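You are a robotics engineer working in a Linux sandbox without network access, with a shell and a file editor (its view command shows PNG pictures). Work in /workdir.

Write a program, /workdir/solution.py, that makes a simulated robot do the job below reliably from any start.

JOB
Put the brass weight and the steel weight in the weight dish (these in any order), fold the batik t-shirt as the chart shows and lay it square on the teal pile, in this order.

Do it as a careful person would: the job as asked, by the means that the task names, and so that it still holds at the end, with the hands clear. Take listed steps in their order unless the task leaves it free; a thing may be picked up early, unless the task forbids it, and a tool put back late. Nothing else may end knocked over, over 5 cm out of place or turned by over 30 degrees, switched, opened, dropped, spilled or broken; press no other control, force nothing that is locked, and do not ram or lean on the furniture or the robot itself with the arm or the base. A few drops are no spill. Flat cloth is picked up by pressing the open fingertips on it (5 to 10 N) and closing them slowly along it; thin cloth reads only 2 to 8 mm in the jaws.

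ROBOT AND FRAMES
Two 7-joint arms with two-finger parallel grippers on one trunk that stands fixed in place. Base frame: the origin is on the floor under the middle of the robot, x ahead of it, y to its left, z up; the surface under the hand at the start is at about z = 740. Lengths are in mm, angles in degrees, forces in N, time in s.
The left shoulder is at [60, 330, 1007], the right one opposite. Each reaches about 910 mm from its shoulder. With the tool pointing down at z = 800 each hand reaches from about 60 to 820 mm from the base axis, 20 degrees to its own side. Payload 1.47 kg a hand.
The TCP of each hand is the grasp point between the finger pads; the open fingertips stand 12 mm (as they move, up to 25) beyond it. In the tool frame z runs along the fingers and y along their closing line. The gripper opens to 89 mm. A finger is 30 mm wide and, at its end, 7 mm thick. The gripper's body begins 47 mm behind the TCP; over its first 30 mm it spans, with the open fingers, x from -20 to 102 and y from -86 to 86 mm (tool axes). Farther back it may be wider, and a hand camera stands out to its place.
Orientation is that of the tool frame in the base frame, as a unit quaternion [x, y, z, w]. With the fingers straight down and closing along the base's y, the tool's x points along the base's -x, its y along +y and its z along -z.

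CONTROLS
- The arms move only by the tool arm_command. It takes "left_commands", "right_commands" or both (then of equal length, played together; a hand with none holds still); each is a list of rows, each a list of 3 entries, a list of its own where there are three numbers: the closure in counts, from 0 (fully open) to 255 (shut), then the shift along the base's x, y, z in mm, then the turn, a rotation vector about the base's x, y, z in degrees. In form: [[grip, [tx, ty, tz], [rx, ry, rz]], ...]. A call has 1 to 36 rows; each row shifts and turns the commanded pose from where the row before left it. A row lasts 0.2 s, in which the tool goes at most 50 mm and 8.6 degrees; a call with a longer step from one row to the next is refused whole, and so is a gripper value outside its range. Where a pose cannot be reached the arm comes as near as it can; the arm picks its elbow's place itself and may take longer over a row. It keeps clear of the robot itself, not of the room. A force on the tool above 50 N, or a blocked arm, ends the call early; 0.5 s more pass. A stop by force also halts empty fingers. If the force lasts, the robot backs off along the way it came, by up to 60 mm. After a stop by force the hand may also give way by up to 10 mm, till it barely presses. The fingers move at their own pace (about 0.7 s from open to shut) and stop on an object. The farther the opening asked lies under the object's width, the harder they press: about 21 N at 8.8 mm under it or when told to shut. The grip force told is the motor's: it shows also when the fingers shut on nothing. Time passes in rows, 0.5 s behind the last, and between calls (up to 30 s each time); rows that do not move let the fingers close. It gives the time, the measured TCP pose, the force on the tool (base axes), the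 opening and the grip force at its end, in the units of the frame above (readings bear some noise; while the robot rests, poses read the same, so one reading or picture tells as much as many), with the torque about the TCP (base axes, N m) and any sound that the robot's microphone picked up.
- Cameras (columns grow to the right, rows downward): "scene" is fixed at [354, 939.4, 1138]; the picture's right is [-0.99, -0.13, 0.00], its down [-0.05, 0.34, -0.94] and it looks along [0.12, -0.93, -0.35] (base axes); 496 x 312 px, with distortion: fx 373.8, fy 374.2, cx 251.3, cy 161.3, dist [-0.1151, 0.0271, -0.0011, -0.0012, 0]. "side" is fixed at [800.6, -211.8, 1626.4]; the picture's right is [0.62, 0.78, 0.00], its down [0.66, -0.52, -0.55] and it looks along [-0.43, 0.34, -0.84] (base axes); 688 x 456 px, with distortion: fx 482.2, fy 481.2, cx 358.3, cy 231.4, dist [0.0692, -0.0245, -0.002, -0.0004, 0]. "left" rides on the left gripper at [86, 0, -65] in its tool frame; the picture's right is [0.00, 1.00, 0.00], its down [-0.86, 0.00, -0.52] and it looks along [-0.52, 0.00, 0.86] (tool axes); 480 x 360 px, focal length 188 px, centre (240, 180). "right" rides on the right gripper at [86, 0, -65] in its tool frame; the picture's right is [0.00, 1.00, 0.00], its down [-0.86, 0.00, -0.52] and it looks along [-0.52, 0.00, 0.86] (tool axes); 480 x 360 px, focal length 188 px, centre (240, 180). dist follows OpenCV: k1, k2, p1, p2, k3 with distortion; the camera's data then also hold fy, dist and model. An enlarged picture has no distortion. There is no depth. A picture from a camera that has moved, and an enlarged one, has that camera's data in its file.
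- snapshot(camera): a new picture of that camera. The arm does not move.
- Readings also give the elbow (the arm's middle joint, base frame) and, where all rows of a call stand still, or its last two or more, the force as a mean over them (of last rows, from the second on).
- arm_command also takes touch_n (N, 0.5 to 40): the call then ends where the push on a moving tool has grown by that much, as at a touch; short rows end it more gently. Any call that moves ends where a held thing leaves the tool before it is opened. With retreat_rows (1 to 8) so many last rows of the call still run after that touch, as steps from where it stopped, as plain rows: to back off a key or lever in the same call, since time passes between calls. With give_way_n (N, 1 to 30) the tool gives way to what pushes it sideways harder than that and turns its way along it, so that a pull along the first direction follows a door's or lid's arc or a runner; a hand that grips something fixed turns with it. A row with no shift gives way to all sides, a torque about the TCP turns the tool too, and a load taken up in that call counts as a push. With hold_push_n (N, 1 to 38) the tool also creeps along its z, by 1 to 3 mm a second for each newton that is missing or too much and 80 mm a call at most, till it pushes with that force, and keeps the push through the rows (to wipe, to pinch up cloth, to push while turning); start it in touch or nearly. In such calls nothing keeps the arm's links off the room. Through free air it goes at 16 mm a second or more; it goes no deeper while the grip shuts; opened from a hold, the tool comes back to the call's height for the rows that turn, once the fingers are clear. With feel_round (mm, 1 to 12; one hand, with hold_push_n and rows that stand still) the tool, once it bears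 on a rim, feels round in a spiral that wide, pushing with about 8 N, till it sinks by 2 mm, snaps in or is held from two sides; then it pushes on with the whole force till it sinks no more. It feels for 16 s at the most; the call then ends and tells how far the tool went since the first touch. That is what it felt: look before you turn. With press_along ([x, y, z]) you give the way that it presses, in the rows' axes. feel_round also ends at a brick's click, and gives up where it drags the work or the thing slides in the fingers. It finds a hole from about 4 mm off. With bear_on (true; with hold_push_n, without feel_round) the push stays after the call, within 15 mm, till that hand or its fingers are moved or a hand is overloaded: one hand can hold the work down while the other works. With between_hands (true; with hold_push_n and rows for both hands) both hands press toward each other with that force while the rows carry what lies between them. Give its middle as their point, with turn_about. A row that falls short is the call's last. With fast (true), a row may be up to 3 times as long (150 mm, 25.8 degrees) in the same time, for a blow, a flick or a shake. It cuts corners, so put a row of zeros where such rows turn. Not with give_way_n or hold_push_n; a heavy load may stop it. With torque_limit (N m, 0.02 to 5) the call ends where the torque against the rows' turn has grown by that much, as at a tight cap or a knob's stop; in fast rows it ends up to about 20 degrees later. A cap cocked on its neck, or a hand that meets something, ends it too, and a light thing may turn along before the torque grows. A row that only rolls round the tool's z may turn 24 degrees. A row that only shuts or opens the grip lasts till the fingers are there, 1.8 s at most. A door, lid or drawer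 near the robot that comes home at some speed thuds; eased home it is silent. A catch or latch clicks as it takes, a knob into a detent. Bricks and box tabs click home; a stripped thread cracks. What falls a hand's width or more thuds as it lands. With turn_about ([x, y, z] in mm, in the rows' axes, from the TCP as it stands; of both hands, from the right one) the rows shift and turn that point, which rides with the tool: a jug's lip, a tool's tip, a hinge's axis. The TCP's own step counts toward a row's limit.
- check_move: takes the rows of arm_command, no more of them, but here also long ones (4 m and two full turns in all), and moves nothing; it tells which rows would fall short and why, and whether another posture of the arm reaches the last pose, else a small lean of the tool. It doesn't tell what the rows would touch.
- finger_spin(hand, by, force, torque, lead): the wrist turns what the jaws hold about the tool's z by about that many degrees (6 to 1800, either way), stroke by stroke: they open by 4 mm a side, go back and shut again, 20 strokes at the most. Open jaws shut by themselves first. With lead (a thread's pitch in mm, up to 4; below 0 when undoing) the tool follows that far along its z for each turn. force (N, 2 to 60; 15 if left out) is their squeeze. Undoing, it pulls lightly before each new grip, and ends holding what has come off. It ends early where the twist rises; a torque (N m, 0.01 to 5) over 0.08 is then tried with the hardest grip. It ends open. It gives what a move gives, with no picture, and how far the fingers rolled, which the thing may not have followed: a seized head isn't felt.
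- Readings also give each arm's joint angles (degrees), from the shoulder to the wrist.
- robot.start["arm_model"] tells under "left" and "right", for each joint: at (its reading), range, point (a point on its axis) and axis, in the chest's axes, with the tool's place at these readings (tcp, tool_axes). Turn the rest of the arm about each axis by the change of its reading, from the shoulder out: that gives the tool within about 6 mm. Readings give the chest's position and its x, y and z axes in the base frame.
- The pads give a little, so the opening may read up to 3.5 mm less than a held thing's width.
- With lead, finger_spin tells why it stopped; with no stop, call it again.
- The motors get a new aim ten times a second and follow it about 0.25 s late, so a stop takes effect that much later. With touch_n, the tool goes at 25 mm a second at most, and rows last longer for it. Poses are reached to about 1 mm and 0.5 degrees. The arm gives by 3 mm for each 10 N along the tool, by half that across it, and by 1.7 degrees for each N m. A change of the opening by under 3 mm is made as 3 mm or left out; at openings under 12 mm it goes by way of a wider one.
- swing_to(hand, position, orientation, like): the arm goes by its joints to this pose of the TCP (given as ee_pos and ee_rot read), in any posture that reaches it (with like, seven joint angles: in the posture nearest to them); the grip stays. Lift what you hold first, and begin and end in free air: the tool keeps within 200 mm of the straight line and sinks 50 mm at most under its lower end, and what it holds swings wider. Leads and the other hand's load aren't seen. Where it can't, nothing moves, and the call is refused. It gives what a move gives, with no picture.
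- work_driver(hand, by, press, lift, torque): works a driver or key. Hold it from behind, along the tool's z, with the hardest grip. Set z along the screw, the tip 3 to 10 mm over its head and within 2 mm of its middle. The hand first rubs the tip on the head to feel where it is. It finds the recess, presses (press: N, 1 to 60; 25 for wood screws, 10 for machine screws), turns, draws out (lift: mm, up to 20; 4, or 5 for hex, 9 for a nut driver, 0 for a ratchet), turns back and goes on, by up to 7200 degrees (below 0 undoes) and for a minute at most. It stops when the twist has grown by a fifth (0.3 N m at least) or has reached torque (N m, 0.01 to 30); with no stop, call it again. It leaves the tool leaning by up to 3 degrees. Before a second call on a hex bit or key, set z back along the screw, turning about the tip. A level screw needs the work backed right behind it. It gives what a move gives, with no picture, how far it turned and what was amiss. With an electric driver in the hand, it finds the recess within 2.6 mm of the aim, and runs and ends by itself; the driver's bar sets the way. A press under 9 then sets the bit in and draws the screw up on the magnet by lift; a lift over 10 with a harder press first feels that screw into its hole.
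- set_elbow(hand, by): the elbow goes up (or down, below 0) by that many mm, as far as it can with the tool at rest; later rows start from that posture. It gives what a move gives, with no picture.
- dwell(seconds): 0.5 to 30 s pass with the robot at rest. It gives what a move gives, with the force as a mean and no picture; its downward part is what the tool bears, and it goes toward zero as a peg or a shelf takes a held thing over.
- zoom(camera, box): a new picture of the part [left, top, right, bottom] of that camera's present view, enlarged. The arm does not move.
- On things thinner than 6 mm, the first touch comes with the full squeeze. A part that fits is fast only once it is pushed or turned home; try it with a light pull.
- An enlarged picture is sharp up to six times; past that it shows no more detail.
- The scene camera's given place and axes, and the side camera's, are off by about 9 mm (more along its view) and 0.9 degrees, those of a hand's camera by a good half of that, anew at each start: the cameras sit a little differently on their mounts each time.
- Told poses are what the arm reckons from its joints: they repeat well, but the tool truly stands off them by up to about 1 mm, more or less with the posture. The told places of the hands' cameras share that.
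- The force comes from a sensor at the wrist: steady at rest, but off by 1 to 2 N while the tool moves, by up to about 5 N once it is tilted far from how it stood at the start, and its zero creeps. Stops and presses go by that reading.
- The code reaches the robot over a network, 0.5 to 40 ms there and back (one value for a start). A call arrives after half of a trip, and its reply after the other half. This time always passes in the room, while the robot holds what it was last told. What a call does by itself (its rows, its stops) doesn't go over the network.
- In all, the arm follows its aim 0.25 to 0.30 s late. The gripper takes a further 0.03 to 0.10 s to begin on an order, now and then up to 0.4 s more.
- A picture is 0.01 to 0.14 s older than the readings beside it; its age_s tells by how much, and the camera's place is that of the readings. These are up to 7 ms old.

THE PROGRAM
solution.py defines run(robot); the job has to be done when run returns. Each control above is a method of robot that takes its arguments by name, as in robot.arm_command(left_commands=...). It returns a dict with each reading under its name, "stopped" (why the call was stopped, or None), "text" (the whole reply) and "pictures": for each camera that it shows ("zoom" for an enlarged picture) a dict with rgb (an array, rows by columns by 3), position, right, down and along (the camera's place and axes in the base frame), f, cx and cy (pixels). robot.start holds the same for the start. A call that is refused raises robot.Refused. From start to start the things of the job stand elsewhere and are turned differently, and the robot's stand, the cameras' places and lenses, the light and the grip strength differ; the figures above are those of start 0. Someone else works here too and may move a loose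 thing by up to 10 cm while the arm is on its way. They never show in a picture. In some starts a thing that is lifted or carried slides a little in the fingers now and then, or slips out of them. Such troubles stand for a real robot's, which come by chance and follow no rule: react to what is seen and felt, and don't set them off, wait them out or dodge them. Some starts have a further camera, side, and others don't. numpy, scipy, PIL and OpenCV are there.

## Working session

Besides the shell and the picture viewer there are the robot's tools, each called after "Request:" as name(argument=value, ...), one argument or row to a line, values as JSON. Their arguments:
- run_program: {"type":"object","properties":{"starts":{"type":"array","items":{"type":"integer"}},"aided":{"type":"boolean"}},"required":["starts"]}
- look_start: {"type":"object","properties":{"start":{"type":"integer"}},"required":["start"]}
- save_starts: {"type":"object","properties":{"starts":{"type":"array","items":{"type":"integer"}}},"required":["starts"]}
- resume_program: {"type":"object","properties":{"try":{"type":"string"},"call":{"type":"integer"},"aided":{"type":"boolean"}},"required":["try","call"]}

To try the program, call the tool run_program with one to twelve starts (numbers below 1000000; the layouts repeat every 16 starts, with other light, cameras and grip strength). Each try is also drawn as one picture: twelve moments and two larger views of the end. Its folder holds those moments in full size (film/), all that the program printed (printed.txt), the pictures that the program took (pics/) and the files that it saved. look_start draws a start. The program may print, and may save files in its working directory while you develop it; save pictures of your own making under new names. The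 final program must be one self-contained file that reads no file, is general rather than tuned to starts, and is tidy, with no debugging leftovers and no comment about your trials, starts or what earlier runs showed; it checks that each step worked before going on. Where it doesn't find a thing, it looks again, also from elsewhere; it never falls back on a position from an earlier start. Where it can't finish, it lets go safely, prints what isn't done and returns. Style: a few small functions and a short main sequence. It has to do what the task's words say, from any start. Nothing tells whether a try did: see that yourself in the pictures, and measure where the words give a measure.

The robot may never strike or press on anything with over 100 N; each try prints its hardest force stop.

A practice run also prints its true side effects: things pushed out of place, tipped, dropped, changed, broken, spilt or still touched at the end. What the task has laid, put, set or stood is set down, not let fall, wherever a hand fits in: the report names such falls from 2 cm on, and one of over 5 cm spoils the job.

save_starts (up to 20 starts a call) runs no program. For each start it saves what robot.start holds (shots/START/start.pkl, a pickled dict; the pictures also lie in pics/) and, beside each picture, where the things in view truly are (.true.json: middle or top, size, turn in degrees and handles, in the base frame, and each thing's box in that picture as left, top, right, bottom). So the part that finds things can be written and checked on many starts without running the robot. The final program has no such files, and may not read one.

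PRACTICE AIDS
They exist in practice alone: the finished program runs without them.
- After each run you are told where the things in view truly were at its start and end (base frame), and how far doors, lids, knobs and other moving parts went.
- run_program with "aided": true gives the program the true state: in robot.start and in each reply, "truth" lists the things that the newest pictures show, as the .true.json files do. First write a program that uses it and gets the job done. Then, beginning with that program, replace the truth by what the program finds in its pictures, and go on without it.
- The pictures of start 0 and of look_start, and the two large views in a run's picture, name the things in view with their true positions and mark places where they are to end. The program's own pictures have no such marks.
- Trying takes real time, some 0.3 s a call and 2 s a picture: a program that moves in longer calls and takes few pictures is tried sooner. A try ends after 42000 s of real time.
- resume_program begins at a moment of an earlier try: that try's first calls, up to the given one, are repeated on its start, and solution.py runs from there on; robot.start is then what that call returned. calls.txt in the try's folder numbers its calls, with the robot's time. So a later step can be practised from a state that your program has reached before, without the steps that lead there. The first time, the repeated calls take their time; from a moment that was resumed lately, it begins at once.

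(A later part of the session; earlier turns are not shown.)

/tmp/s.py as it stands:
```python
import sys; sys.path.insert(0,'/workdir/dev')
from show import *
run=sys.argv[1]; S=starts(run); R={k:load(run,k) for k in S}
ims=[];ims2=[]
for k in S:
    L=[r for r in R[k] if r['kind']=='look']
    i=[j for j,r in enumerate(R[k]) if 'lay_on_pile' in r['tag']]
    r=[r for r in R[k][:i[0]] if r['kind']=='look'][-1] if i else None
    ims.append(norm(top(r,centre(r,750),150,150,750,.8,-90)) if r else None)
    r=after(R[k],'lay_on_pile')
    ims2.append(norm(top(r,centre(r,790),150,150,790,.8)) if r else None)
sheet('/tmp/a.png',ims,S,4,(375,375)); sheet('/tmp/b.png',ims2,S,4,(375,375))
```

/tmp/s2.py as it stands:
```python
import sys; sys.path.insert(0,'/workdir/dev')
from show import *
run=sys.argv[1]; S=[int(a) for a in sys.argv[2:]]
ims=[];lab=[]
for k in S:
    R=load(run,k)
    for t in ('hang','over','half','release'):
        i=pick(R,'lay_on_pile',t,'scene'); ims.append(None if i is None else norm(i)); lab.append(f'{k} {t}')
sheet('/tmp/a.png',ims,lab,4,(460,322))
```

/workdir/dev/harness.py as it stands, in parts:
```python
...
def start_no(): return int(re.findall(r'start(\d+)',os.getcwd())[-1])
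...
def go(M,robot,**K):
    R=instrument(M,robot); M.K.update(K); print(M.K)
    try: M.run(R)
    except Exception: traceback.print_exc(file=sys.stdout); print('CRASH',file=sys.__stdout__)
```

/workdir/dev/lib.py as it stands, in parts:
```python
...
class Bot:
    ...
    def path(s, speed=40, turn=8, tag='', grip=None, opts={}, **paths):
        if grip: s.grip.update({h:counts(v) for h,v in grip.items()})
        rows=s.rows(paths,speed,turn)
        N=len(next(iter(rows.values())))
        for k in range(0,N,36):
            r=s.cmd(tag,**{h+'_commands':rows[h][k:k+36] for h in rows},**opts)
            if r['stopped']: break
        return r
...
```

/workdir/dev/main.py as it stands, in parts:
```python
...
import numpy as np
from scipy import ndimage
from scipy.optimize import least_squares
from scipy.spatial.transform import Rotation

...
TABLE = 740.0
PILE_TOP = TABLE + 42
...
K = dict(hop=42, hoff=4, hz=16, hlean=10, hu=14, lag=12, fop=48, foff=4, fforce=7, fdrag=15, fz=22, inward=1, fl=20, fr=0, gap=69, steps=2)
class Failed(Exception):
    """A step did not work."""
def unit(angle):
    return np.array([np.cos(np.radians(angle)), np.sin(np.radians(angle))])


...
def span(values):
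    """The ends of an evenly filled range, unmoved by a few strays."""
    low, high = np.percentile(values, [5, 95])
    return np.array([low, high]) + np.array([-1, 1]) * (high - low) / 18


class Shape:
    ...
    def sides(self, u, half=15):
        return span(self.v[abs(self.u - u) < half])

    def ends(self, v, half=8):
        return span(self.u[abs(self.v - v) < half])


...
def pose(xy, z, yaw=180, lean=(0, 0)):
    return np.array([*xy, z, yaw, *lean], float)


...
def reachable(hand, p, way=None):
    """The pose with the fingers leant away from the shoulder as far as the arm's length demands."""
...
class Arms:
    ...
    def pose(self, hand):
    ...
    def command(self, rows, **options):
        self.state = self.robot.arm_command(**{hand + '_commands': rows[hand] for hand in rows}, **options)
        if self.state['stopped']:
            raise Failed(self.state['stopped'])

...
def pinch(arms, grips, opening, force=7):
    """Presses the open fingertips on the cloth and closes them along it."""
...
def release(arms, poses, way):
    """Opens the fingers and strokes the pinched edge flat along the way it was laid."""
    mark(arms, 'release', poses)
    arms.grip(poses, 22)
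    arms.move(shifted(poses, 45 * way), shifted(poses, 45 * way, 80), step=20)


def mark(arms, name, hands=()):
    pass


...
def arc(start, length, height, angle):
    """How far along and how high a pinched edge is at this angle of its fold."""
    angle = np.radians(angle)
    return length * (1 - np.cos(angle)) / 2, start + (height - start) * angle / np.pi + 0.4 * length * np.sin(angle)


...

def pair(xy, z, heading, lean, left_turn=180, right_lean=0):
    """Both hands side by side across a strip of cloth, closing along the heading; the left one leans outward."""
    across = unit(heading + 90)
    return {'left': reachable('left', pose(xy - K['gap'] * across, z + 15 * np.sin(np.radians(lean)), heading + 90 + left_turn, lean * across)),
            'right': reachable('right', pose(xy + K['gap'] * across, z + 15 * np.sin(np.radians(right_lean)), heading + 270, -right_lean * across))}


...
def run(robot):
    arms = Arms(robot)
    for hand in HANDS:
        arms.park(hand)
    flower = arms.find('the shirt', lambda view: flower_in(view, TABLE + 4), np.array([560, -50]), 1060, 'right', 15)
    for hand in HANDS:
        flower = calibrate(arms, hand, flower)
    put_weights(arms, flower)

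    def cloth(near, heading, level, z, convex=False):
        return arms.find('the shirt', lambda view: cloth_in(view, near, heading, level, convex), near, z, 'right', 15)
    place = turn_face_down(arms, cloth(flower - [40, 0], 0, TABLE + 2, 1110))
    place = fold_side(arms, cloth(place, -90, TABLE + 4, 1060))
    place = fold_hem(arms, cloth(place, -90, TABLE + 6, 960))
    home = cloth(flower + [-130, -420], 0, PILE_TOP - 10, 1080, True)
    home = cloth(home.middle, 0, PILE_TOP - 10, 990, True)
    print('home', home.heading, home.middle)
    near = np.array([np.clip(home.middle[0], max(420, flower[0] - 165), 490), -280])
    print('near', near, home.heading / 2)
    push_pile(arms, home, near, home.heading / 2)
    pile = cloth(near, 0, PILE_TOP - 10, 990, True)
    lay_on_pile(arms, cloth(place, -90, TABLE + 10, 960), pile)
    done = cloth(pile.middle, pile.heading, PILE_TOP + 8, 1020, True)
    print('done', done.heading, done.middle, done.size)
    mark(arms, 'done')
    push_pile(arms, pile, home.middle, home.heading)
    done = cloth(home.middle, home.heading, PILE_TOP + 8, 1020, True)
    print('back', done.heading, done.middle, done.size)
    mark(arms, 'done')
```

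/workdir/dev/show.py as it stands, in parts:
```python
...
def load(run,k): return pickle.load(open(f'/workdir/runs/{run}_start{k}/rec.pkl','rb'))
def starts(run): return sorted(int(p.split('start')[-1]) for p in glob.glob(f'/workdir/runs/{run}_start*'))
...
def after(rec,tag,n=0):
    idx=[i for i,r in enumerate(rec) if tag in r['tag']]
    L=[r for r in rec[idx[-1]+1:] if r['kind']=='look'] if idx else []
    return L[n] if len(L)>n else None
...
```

View /tmp/a.png

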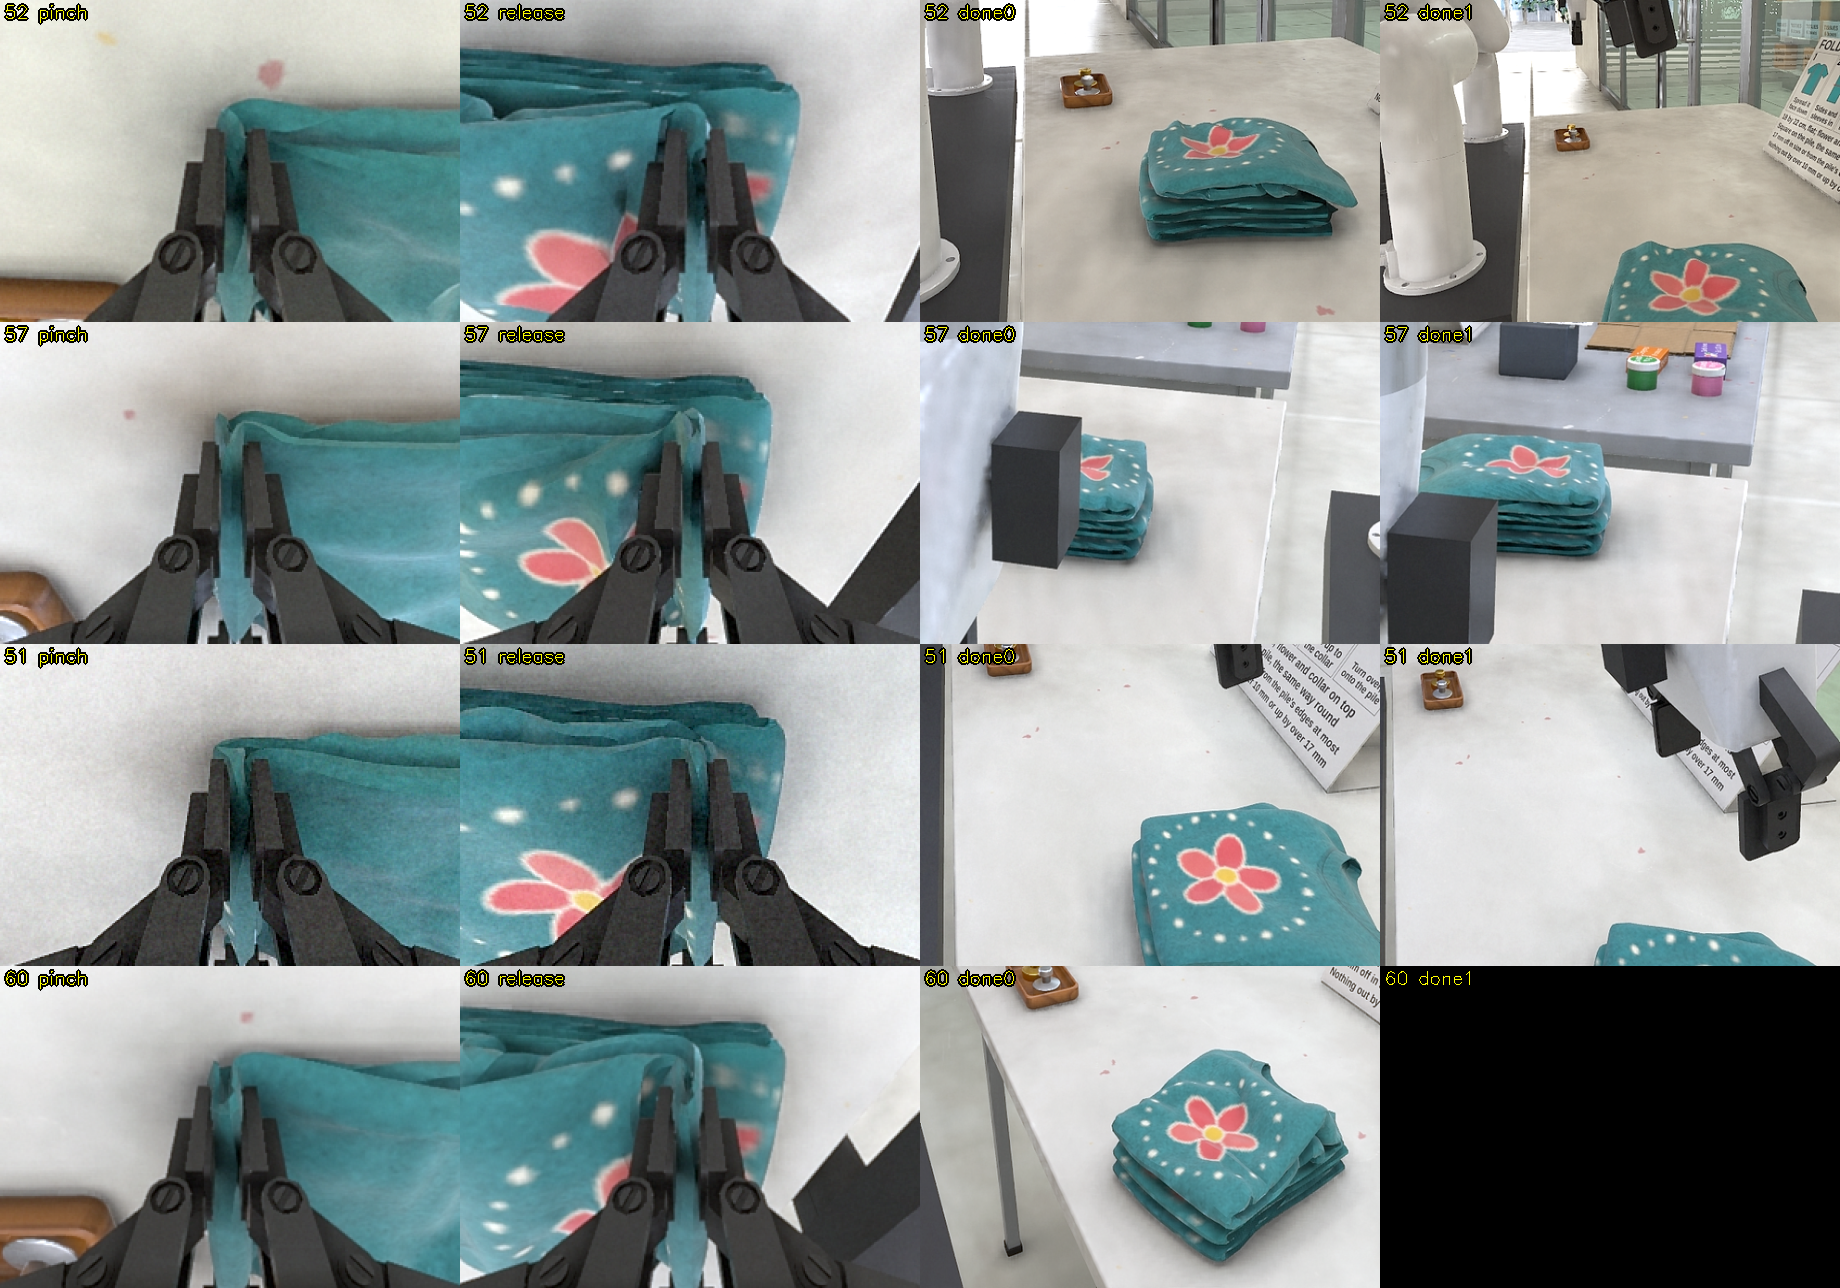

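```bash
cd /workdir; cat > solution.py <<'E'
import time, os
def run(robot):
    t=time.time()
    for i in range(6): robot.dwell(seconds=2)
    open('/workdir/dev/par.txt','a').write(f'{os.getcwd()} {t:.0f} {time.time():.0f}\n')
E
head -5 runs/013_start49/calls.txt | cut -c1-150
```

```text
1 3.2 s swing_to
2 6.1 s swing_to
3 9.2 s arm_command
4 9.2 s snapshot
5 12.2 s swing_to
```

Request:
resume_program(
  try="013_start49",
  call=2,
)

```text
start 49: the program ran to its end; ended at 21 s after 6 calls; force stops 0; side effects: none; picture: runs/014_start49/film.png
truly, at the start (base frame, mm): brass weight middle [386.0, -13.0, 760.0], turned -96.0 degrees; weight dish top [390.0, 200.0, 745.0], turned -90.0 degrees; steel weight middle [491.0, -357.0, 758.0], turned -71.0 degrees; batik t-shirt middle [556.0, -130.0, 742.0], its own corners (two of the hem, then the upper outer ends) [[324.0, 37.0, 742.0], [325.0, -296.0, 742.0], [671.0, -382.0, 743.0], [671.0, 123.0, 743.0]], the middle of its top edge [759.0, -130.0, 742.0], 100% lying open; weight dish middle [390.0, 200.0, 751.0], turned -90.0 degrees
truly, at the end (base frame, mm): brass weight middle [386.0, -13.0, 760.0], turned -96.0 degrees; weight dish top [390.0, 200.0, 745.0], turned -90.0 degrees; steel weight middle [491.0, -357.0, 758.0], turned -71.0 degrees; batik t-shirt middle [556.0, -130.0, 742.0], its own corners (two of the hem, then the upper outer ends) [[324.0, 37.0, 742.0], [325.0, -296.0, 742.0], [671.0, -382.0, 743.0], [671.0, 123.0, 743.0]], the middle of its top edge [759.0, -130.0, 742.0], 100% lying open; folded batik t-shirt middle [514.0, -592.0, 771.0], turned -76.0 degrees; folded batik t-shirt middle [524.0, -579.0, 750.0], turned -79.0 degrees; weight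 dish middle [390.0, 200.0, 751.0], turned -90.0 degrees
```

Request:
resume_program(
  try="013_start49",
  call=2,
)

```text
start 49: the program ran to its end; ended at 21 s after 6 calls; force stops 0; side effects: none; picture: runs/015_start49/film.png
truly, at the start (base frame, mm): brass weight middle [386.0, -13.0, 760.0], turned -96.0 degrees; weight dish top [390.0, 200.0, 745.0], turned -90.0 degrees; steel weight middle [491.0, -357.0, 758.0], turned -71.0 degrees; batik t-shirt middle [556.0, -130.0, 742.0], its own corners (two of the hem, then the upper outer ends) [[324.0, 37.0, 742.0], [325.0, -296.0, 742.0], [671.0, -382.0, 743.0], [671.0, 123.0, 743.0]], the middle of its top edge [759.0, -130.0, 742.0], 100% lying open; weight dish middle [390.0, 200.0, 751.0], turned -90.0 degrees
truly, at the end (base frame, mm): brass weight middle [386.0, -13.0, 760.0], turned -96.0 degrees; weight dish top [390.0, 200.0, 745.0], turned -90.0 degrees; steel weight middle [491.0, -357.0, 758.0], turned -71.0 degrees; batik t-shirt middle [556.0, -130.0, 742.0], its own corners (two of the hem, then the upper outer ends) [[324.0, 37.0, 742.0], [325.0, -296.0, 742.0], [671.0, -382.0, 743.0], [671.0, 123.0, 743.0]], the middle of its top edge [759.0, -130.0, 742.0], 100% lying open; folded batik t-shirt middle [514.0, -592.0, 771.0], turned -76.0 degrees; folded batik t-shirt middle [524.0, -579.0, 750.0], turned -79.0 degrees; weight dish middle [390.0, 200.0, 751.0], turned -90.0 degrees
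```

```bash
cat /workdir/dev/par.txt; ls /workdir/runs | tail -3
```

```text
/workdir/runs/014_start49 1798487147 1798487199
/workdir/runs/015_start49 1798487290 1798487335
013_start63
014_start49
015_start49
```

```bash
cd /workdir; python - <<'E'
import sys; sys.path.insert(0,'/workdir/dev')
from show import *
for k in (52,57,49):
    R=load('013',k); r=after(R,'lay_on_pile')
    for t in r['truth']:
        if 'shirt' in t['name']: print({a:b for a,b in t.items() if a!='box'})
E
grep -E "^(home|near|pile|done|back|shift|strip)" runs/013_start{52,57,53,60}/log.txt | sed 's/np.float64//g' | cut -c1-170
```

```text
{'name': 'batik t-shirt', 'centre': [428.0, -285.0, 795.0], 'corners': [[327.0, -350.0, 800.0], [529.0, -392.0, 775.0], [548.0, -212.0, 777.0], [344.0, -186.0, 795.0]], 'top_z': 819.0, 'own_corners': [[508.0, -236.0, 783.0], [478.0, -355.0, 790.0], [486.0, -258.0, 789.0], [476.0, -321.0, 807.0]], 'lies_open': 0.28, 'neck': [542.0, -293.0, 770.0]}
{'name': 'folded batik t-shirt', 'centre': [423.0, -281.0, 771.0], 'size': [189.0, 229.0, 21.0], 'yaw': -100.0, 'tilt': 0, 'foot_top_z': [761.0, 782.0]}
{'name': 'folded batik t-shirt', 'centre': [433.0, -290.0, 750.0], 'size': [189.0, 229.0, 21.0], 'yaw': -100.0, 'tilt': 0, 'foot_top_z': [738.0, 762.0]}
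{'name': 'batik t-shirt', 'centre': [474.0, -278.0, 795.0], 'corners': [[367.0, -205.0, 800.0], [387.0, -380.0, 803.0], [597.0, -353.0, 777.0], [574.0, -177.0, 769.0]], 'top_z': 818.0, 'own_corners': [[547.0, -209.0, 788.0], [561.0, -329.0, 786.0], [501.0, -218.0, 806.0], [532.0, -316.0, 800.0]], 'lies_open': 0.29, 'neck': [593.0, -266.0, 766.0]}
{'name': 'folded batik t-shirt', 'centre': [472.0, -280.0, 771.0], 'size': [189.0, 229.0, 21.0], 'yaw': -84.0, 'tilt': 0, 'foot_top_z': [761.0, 782.0]}
{'name': 'folded batik t-shirt', 'centre': [482.0, -275.0, 750.0], 'size': [189.0, 229.0, 21.0], 'yaw': -85.0, 'tilt': 0, 'foot_top_z': [738.0, 762.0]}
{'name': 'batik t-shirt', 'centre': [488.0, -283.0, 794.0], 'corners': [[376.0, -218.0, 795.0], [400.0, -385.0, 792.0], [612.0, -354.0, 792.0], [579.0, -169.0, 780.0]], 'top_z': 818.0, 'own_corners': [[552.0, -193.0, 788.0], [575.0, -323.0, 788.0], [514.0, -233.0, 794.0], [562.0, -314.0, 796.0]], 'lies_open': 0.29, 'neck': [604.0, -275.0, 784.0]}
{'name': 'folded batik t-shirt', 'centre': [485.0, -282.0, 771.0], 'size': [189.0, 229.0, 21.0], 'yaw': -82.0, 'tilt': 0, 'foot_top_z': [761.0, 782.0]}
{'name': 'folded batik t-shirt', 'centre': [496.0, -276.0, 750.0], 'size': [189.0, 229.0, 21.0], 'yaw': -82.0, 'tilt': 0, 'foot_top_z': [738.0, 762.0]}
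runs/013_start52/log.txt:strip -88.5 [398.   93.2] [(184.0), (184.0), (183.0), (185.0), (185.0)] -0.49222783682398585 444.6611807477317
runs/013_start52/log.txt:shift 204.7396724303107 collar to [ 403.3 -129.7]
runs/013_start52/log.txt:home -22.75 [ 356.  -589.7]
runs/013_start52/log.txt:near [ 420. -280.] -11.375
runs/013_start52/log.txt:pile -8.75 [ 421.  -280.9] [213.5 176.4] 221.2408549585885
runs/013_start52/log.txt:done -4.5 [ 430.7 -286.1] [217.1 189.4]
runs/013_start52/log.txt:back -12.75 [ 371.6 -584.2] [217.1 195.5]
runs/013_start57/log.txt:strip -90.5 [399.3 140.1] [(177.0), (181.0), (185.0), (186.0), (186.0)] -1.371365677621668 444.7179949806613
runs/013_start57/log.txt:shift 155.8583525994847 collar to [ 395.6 -129.7]
runs/013_start57/log.txt:home 8.0 [ 476.8 -556. ]
runs/013_start57/log.txt:near [ 476.8 -280. ] 4.0
runs/013_start57/log.txt:pile 6.5 [ 468.4 -279.2] [213.6 176.3] 221.54217393421976
runs/013_start57/log.txt:done 7.5 [ 478.  -276.8] [222.2 190.2]
runs/013_start57/log.txt:back 9.25 [ 491.8 -552. ] [222.6 190.7]
runs/013_start53/log.txt:strip -89.25 [401.6 185.6] [(180.0), (180.0), (181.0), (185.0), (187.0)] -0.8958514333867811 443.2838874956126
runs/013_start53/log.txt:shift 108.37245640978314 collar to [ 404.8 -128.3]
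runs/013_start53/log.txt:home 23.0 [ 410.1 -431.9]
runs/013_start53/log.txt:near [ 420. -280.] 11.5
runs/013_start53/log.txt:pile 13.75 [ 408.9 -282.5] [211.8 175.1] 219.36962216046044
runs/013_start53/log.txt:done 8.5 [ 418.7 -276.1] [218.1 212.5]
runs/013_start53/log.txt:back 7.25 [ 411.1 -427.3] [218.7 209.2]
runs/013_start60/log.txt:strip -90.0 [433.   88.1] [(182.0), (184.0), (186.0), (188.0), (187.0)] -1.0 443.1097222222222
runs/013_start60/log.txt:shift 211.89027777777784 collar to [ 432.  -128.1]
runs/013_start60/log.txt:home 29.5 [ 480.2 -565.7]
runs/013_start60/log.txt:near [ 480.2 -280. ] 14.75
runs/013_start60/log.txt:pile 17.0 [ 457.5 -285.7] [212.  175.2] 219.4626272671229
runs/013_start60/log.txt:done 16.25 [ 459.4 -285.2] [213.  188.9]
```

```bash
cd /workdir; cat > dev/rep.py <<'E'
import sys; sys.path.insert(0,'/workdir/dev')
from show import *
np.set_printoptions(precision=0,suppress=True,linewidth=200)
def shirt(r):
    L=[t for t in (r and r.get('truth') or []) if t['name']=='batik t-shirt']; return L[0] if L else {}
def before(R,tag):
    i=[j for j,r in enumerate(R) if tag in r['tag']]
    return [r for r in R[:i[0]] if r['kind']=='look'][-1] if i else None
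if __name__=='__main__':
  run=sys.argv[1]
  for k in starts(run):
    R=load(run,k)
    print(k,'top',*[shirt(r).get('top_z') for r in (before(R,'fold_side'),before(R,'fold_hem'),before(R,'lay_on_pile'))],end=' | ')
    r=after(R,'lay_on_pile'); s=shirt(r)
    if not s: print(); continue
    p=max((t for t in r['truth'] if t['name'].startswith('folded')),key=lambda t:t['centre'][2]); A=np.array([M.unit(p['yaw']+90),M.unit(p['yaw']+180)])
    f=lambda q:(np.array(q)[...,:2]-p['centre'][:2])@A.T
    c=f(s['corners']); c=c[np.lexsort((c[:,1]>0,c[:,0]>0))]
    print('top',s['top_z'],'mid',f(s['centre']),'corners',*c,'neck',f(s['neck']),s['neck'][2],'hem',*f(s['own_corners'][:2]),'cuff',*f(s['own_corners'][2:]))
E
python dev/rep.py 013
```

```text
49 top 759.0 766.0 780.0 | top 818.0 mid [ 3. -1.] corners [-99. -90.] [-99.  79.] [116. -89.] [109.  99.] neck [119. -10.] 784.0 hem [79. 79.] [ 83. -53.] cuff [36. 44.] [ 72. -42.]
50 top 757.0 770.0 777.0 | top 818.0 mid [9. 0.] corners [-98. -92.] [-86.  93.] [ 109. -107.] [103. 112.] neck [120. -12.] 768.0 hem [ 82. 103.] [  71. -123.] cuff [50. 22.] [90. -9.]
51 top 758.0 762.0 781.0 | top 817.0 mid [ 6. -5.] corners [-94. -90.] [-93.  87.] [ 109. -108.] [117.  80.] neck [121. -12.] 771.0 hem [81. 84.] [ 68. -88.] cuff [53. 27.] [ 67. -49.]
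52 top 759.0 761.0 780.0 | top 819.0 mid [ 6. -3.] corners [-83. -85.] [-94.  80.] [124. -91.] [111.  90.] neck [119.   9.] 770.0 hem [76. 59.] [ 67. -63.] cuff [58. 34.] [ 59. -30.]
53 top 760.0 761.0 772.0 | top 818.0 mid [8. 7.] corners [-93. -88.] [-92.  85.] [120. -87.] [ 93. 124.] neck [120.   1.] 769.0 hem [ 59. 103.] [ 81. -75.] cuff [47. 19.] [100.  22.]
54 top 759.0 760.0 772.0 | top 816.0 mid [18.  3.] corners [-80. -90.] [-89.  82.] [134. -85.] [110. 107.] neck [126.   2.] 752.0 hem [91. 79.] [ 86. -73.] cuff [69. 49.] [100. -21.]
55 top 758.0 761.0 771.0 | 
57 top 758.0 761.0 772.0 | top 818.0 mid [2. 2.] corners [-95. -91.] [-97.  86.] [117. -86.] [112.  92.] neck [122.   1.] 766.0 hem [82. 63.] [ 83. -58.] cuff [35. 59.] [ 56. -42.]
58 top 757.0 771.0 773.0 | top 822.0 mid [14. -1.] corners [-107.  -77.] [-65.  79.] [  83. -124.] [116. 114.] neck [119. -46.] 771.0 hem [75. 97.] [ 73. -81.] cuff [50. 34.] [123.  51.]
60 top 760.0 760.0 787.0 | top 830.0 mid [-8. -1.] corners [-99. -92.] [-103.   81.] [107. -58.] [101.  85.] neck [98. -2.] 783.0 hem [73. 54.] [ 58. -44.] cuff [31. 49.] [ 34. -43.]
61 top 759.0 763.0 774.0 | top 819.0 mid [10.  7.] corners [-90. -90.] [-93.  84.] [128. -80.] [102. 115.] neck [123.  20.] 762.0 hem [80. 89.] [ 81. -60.] cuff [65. 48.] [ 82. -14.]
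63 top 760.0 774.0 772.0 | top 818.0 mid [24.  5.] corners [-93. -77.] [-71.  86.] [ 111. -110.] [111. 137.] neck [127. -32.] 751.0 hem [88. 93.] [ 75. -71.] cuff [75. 28.] [115.  68.]
```

```bash
cd /workdir
cp /tmp/s.py dev/sheets.py; cp /tmp/s2.py dev/sheet_lay.py
python - <<'E'
import re
s=open('dev/main.py').read()
s=s.replace("from scipy import ndimage\n","from scipy import ndimage\nfrom scipy.interpolate import CubicHermiteSpline\n")
s=re.sub(r"K = dict\(.*\)\n","K = dict(hop=42, hoff=4, hz=13, hlean=10, hu=-20, lag=12, fop=54, foff=9, fforce=7, D=50, fz=16, fl=20, fr=0, tilt=0, gap=69, steps=2, fend=-10)\n",s)
a=s.index("def pair("); b=s.index("def run(robot)")
s=s[:a]+'''def pair(xy, z, heading, lean, left_turn=180, right_lean=0, tilt=0):
    """Both hands side by side across a strip of cloth, closing along the heading; the left one leans outward."""
    along, across = unit(heading), unit(heading + 90)
    return {'left': reachable('left', pose(xy - K['gap'] * across, z + 15 * np.sin(np.radians(lean)), heading + 90 + left_turn, lean * across + tilt * along)),
            'right': reachable('right', pose(xy + K['gap'] * across, z + 15 * np.sin(np.radians(right_lean)), heading + 270, -right_lean * across + tilt * along))}


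def fold_hem(arms, strip):
    """Draws the strip to the left, out of the pile's way, and folds the hem up to the collar."""
    middle = strip.sides(strip.u.min() + 40).mean()
    hem = np.mean([strip.ends(middle + v)[0] for v in (-65, 65)])
    target = strip.sides(hem + 400).mean() - 3
    print('strip', strip.heading, strip.at(hem, middle), np.array([np.ptp(strip.sides(hem + u)) for u in (30, 130, 230, 340, 400)]), target - middle, strip.u.max() - hem)
    opening, off = K['hop'], K['hoff']
    travel = strip.u.max() - K['hu'] - hem - 2 * (opening - off) - 3
    shift = max(0, 90 - strip.at(hem + 240 - opening / 2, middle)[1])
    print('shift', shift, 'collar to', strip.at(strip.u.max() - opening / 2 - shift, target))

    def at(angle, back):
        along, z = arc(TABLE + 10, travel, TABLE + K['hz'], angle)
        return pair(strip.at(hem + opening / 2 - off + along - back, middle + (target - middle) * angle / 180), z,
                    strip.heading, K['hlean'] * min(1, angle / 90), 0)
    pinch(arms, at(0, 0), opening)
    arms.move(at(15, 0), at(30, 0), at(45, 0), at(45, shift + K['lag']), step=35)
    arms.move(*[at(angle, shift) for angle in range(60, 181, 15)], step=35)
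    release(arms, at(180, shift), strip.axes[0])
    return strip.at(strip.u.max() - 115 - shift, target)


def push_pile(arms, pile, middle, heading):
    """Steers the pile to this place and heading with two fingertips against the side of its lowest shirt."""
    (x0, y0), (x1, y1) = pile.middle, middle
    way = np.sign(y1 - y0)
    course = CubicHermiteSpline([0, 1], [x0, x1], np.tan(np.radians([pile.heading, heading])) * (y0 - y1))

    def fingers(share, gap, z):
        turn = np.degrees(np.arctan(course(share, 1) / (y0 - y1)))
        inward = way * unit(turn + 90)
        xy = [course(share), y0 + share * (y1 - y0)] + 3 * unit(turn) - (100 + gap) * inward
        return {'right': pose(xy, TABLE + z, 180 - 90 * way + turn, (17 - 3 * way) * inward)}
    arms.closure['right'] = 0
    arms.swing('right', fingers(0, 25, 110)['right'])
    arms.move(fingers(0, 25, -3))
    arms.move(*[fingers(share, 0, -3) for share in np.linspace(0, 1, 9)], step=16)
    arms.move(fingers(1, 30, 0))
    arms.move(fingers(1, 30, 130))


def lay_on_pile(arms, packet, pile, top=PILE_TOP):
    """Lifts the folded shirt by its fold and lays it on the pile, turned over."""
    middle = packet.sides(packet.u.min() + 50, 25).mean()
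    crease = packet.ends(middle, 70)[0]
    print('packet', packet.heading, packet.middle, packet.size, packet.u.max() - crease, middle - span(packet.v).mean())
    print('pile', pile.heading, pile.middle, pile.size, np.ptp(pile.u))
    opening, off = K['fop'], K['foff']
    hang = 218 - (opening - off)
    style = (K['fl'], 180, K['fr'])

    def lifted(along, z, tilt=0):
        return pair(packet.at(crease + opening / 2 - off + along, middle), TABLE + z, packet.heading, *style, tilt)

    def over(ahead, z):
        end = pile.at(pile.ends(span(pile.v).mean(), 40)[0] + opening - off + K['fend'], span(pile.v).mean())
        return pair(end + ahead * pile.axes[0], top + z, pile.heading - 180, *style)
    pinch(arms, lifted(0, 24, K['tilt']), opening, K['fforce'])
    arms.move(lifted(10, 60), lifted(0.6 * hang, hang), lifted(0.6 * hang, hang + 75), step=30)
    D = K['D']
    arms.move(over(hang + 40, hang + 30), step=35)
    arms.move(over(hang + 40, 0.85 * hang + 10), step=30)
    mark(arms, 'over')
    path = [over(x * hang + f * D, h * hang + 10) for x, h, f in ((.7, .85, 1), (.49, .7, .9), (.23, .45, .7), (.08, .24, .5), (.01, .075, .35))]
    arms.move(*path[:3], step=22)
    mark(arms, 'half')
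    arms.move(*path[3:], over(0, K['fz']), step=22)
    release(arms, over(0, K['fz']), -pile.axes[0])


'''+s[b:]
a=s.index("    near = np.array([np.clip(home"); b=s.index("    pile = cloth(near, 0")
s=s[:a]+'''    way = -280 - home.middle[1]
    ahead = home.middle[0] - way * np.tan(np.radians(home.heading / 2))
    near = np.array([np.clip(np.clip(ahead, max(420, flower[0] - 165), 480), ahead - 0.15 * way, ahead + 0.15 * way), -280])
    print('near', near)
    push_pile(arms, home, near, 0)
'''+s[b:]
s=s.replace('''        if self.state['stopped']:
            raise Failed(self.state['stopped'])''','''        stop = self.state['stopped']
        if stop and ('left the tool' not in stop or any(self.closure[hand] == 255 for hand in rows)):
            raise Failed(stop)''')
s=s.replace("    push_pile(arms, pile, home.middle, home.heading)","    push_pile(arms, pile, home.middle, home.heading)")
open('dev/main.py','w').write(s)
E
cp dev/main.py dev/main016.py
cat > solution.py <<'E'
import sys; sys.path.insert(0,'/workdir/dev')
import harness, main016 as main
a=dict(fl=20,fr=0,tilt=0,fforce=7,fop=56); b=dict(fl=20,fr=0,tilt=8,fforce=7,fop=52); c=dict(fl=15,fr=8,tilt=0,fforce=10,fop=52); d=dict(fl=15,fr=8,tilt=8,fforce=7,fop=48)
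V={192:dict(a,D=35,fz=14),65:dict(a,D=60,fz=20),66:dict(a,D=60,fz=14,hop=46),
   67:dict(b,D=35,fz=20),68:dict(b,D=60,fz=14),56:dict(b,D=80,fz=17,hop=46),
   59:dict(c,D=35,fz=14,hop=38),76:dict(c,D=60,fz=20),77:dict(c,D=80,fz=17,hoff=8,hop=46),
   62:dict(d,D=35,fz=20,hoff=8,hop=46),79:dict(d,D=60,fz=14,hop=38),70:dict(d,D=60,fz=17,hoff=8,hop=42)}
def run(robot):
    harness.go(main,robot,**V[harness.start_no()])
E
python - <<'E'
import sys; sys.path.insert(0,'/workdir/dev')
import main as M, dry, numpy as np
class A:
    closure={}; 
    def swing(s,h,p): print('swing',p)
    def move(s,*w,**k):
        for x in w: print(*x.values())
    def grip(s,*a): pass
    def command(s,*a,**k): pass
    def opening(s,h): return 7
M.push_pile(A(),dry.box((482,-566),29,215,178),np.array([435,-280]),0)
M.lay_on_pile(A(),dry.box((430,-20),-90,225,185),dry.box((435,-280),0,215,178))
E
```

```text
swing [ 545.2 -673.9  850.   119.    -6.8   12.2]
[ 545.2 -673.9  737.   119.    -6.8   12.2]
[ 533.1 -652.   737.   119.    -6.8   12.2]
[ 505.6 -621.6  737.   112.3   -5.3   12.9]
[ 483.  -589.7  737.   106.1   -3.9   13.5]
[ 465.3 -556.5  737.   100.6   -2.6   13.8]
[ 452.4 -522.1  737.    96.2   -1.5   13.9]
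[ 443.8 -487.   737.    92.8   -0.7   14. ]
[ 439.1 -451.5  737.    90.7   -0.2   14. ]
[ 437.4 -415.8  737.    89.7    0.1   14. ]
[ 438. -380.  737.   90.    0.   14.]
[ 438. -410.  740.   90.    0.   14.]
[ 438. -410.  870.   90.    0.   14.]
packet -90.0 [430. -20.] [224.4 184.4] 224.22222222222223 0.0
pile 0.0 [ 435. -280.] [215.6 180. ] 214.0
swing [499.   14.2 884.  180.    0.    0. ]
swing [361.  134.2 889.1 180.   20.    0. ]
[361.   74.2 839.1 180.   20.    0. ] [499.   74.2 834.  180.    0.    0. ]
[361.   74.2 769.1 180.   20.    0. ] [499.   74.2 764.  180.    0.    0. ]
[361.   64.2 805.1 180.   20.    0. ] [499.   64.2 800.  180.    0.    0. ]
[361.  -29.6 918.1 180.   20.    0. ] [499.  -29.6 913.  180.    0.    0. ]
[361.  -29.6 993.1 180.   20.    0. ] [499.  -29.6 988.  180.    0.    0. ]
[ 575.2 -211.   990.1   90.     2.8  -22.9] [ 575.2 -349.   985.    90.     0.    -0. ]
[ 575.2 -211.   944.2   90.     0.7  -20.7] [ 575.2 -349.   939.    90.     0.    -0. ]
[ 533.3 -211.   944.2   90.     0.   -20. ] [ 533.3 -349.   939.    90.     0.    -0. ]
[ 492.  -211.   918.2   90.     0.   -20. ] [ 492.  -349.   913.1   90.     0.    -0. ]
[ 437. -211.  875.   90.    0.  -20.] [ 437.  -349.   869.9   90.     0.    -0. ]
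[ 401.1 -211.   838.7   90.     0.   -20. ] [ 401.1 -349.   833.5   90.     0.    -0. ]
[ 381.5 -211.   810.1   90.     0.   -20. ] [ 381.5 -349.   805.    90.     0.    -0. ]
[ 362.2 -211.   803.1   90.     0.   -20. ] [ 362.2 -349.   798.    90.     0.    -0. ]
[ 317.2 -211.   803.1   90.     0.   -20. ] [ 317.2 -349.   798.    90.     0.     0. ]
[ 317.2 -211.   883.1   90.     0.   -20. ] [ 317.2 -349.   878.    90.     0.     0. ]
```

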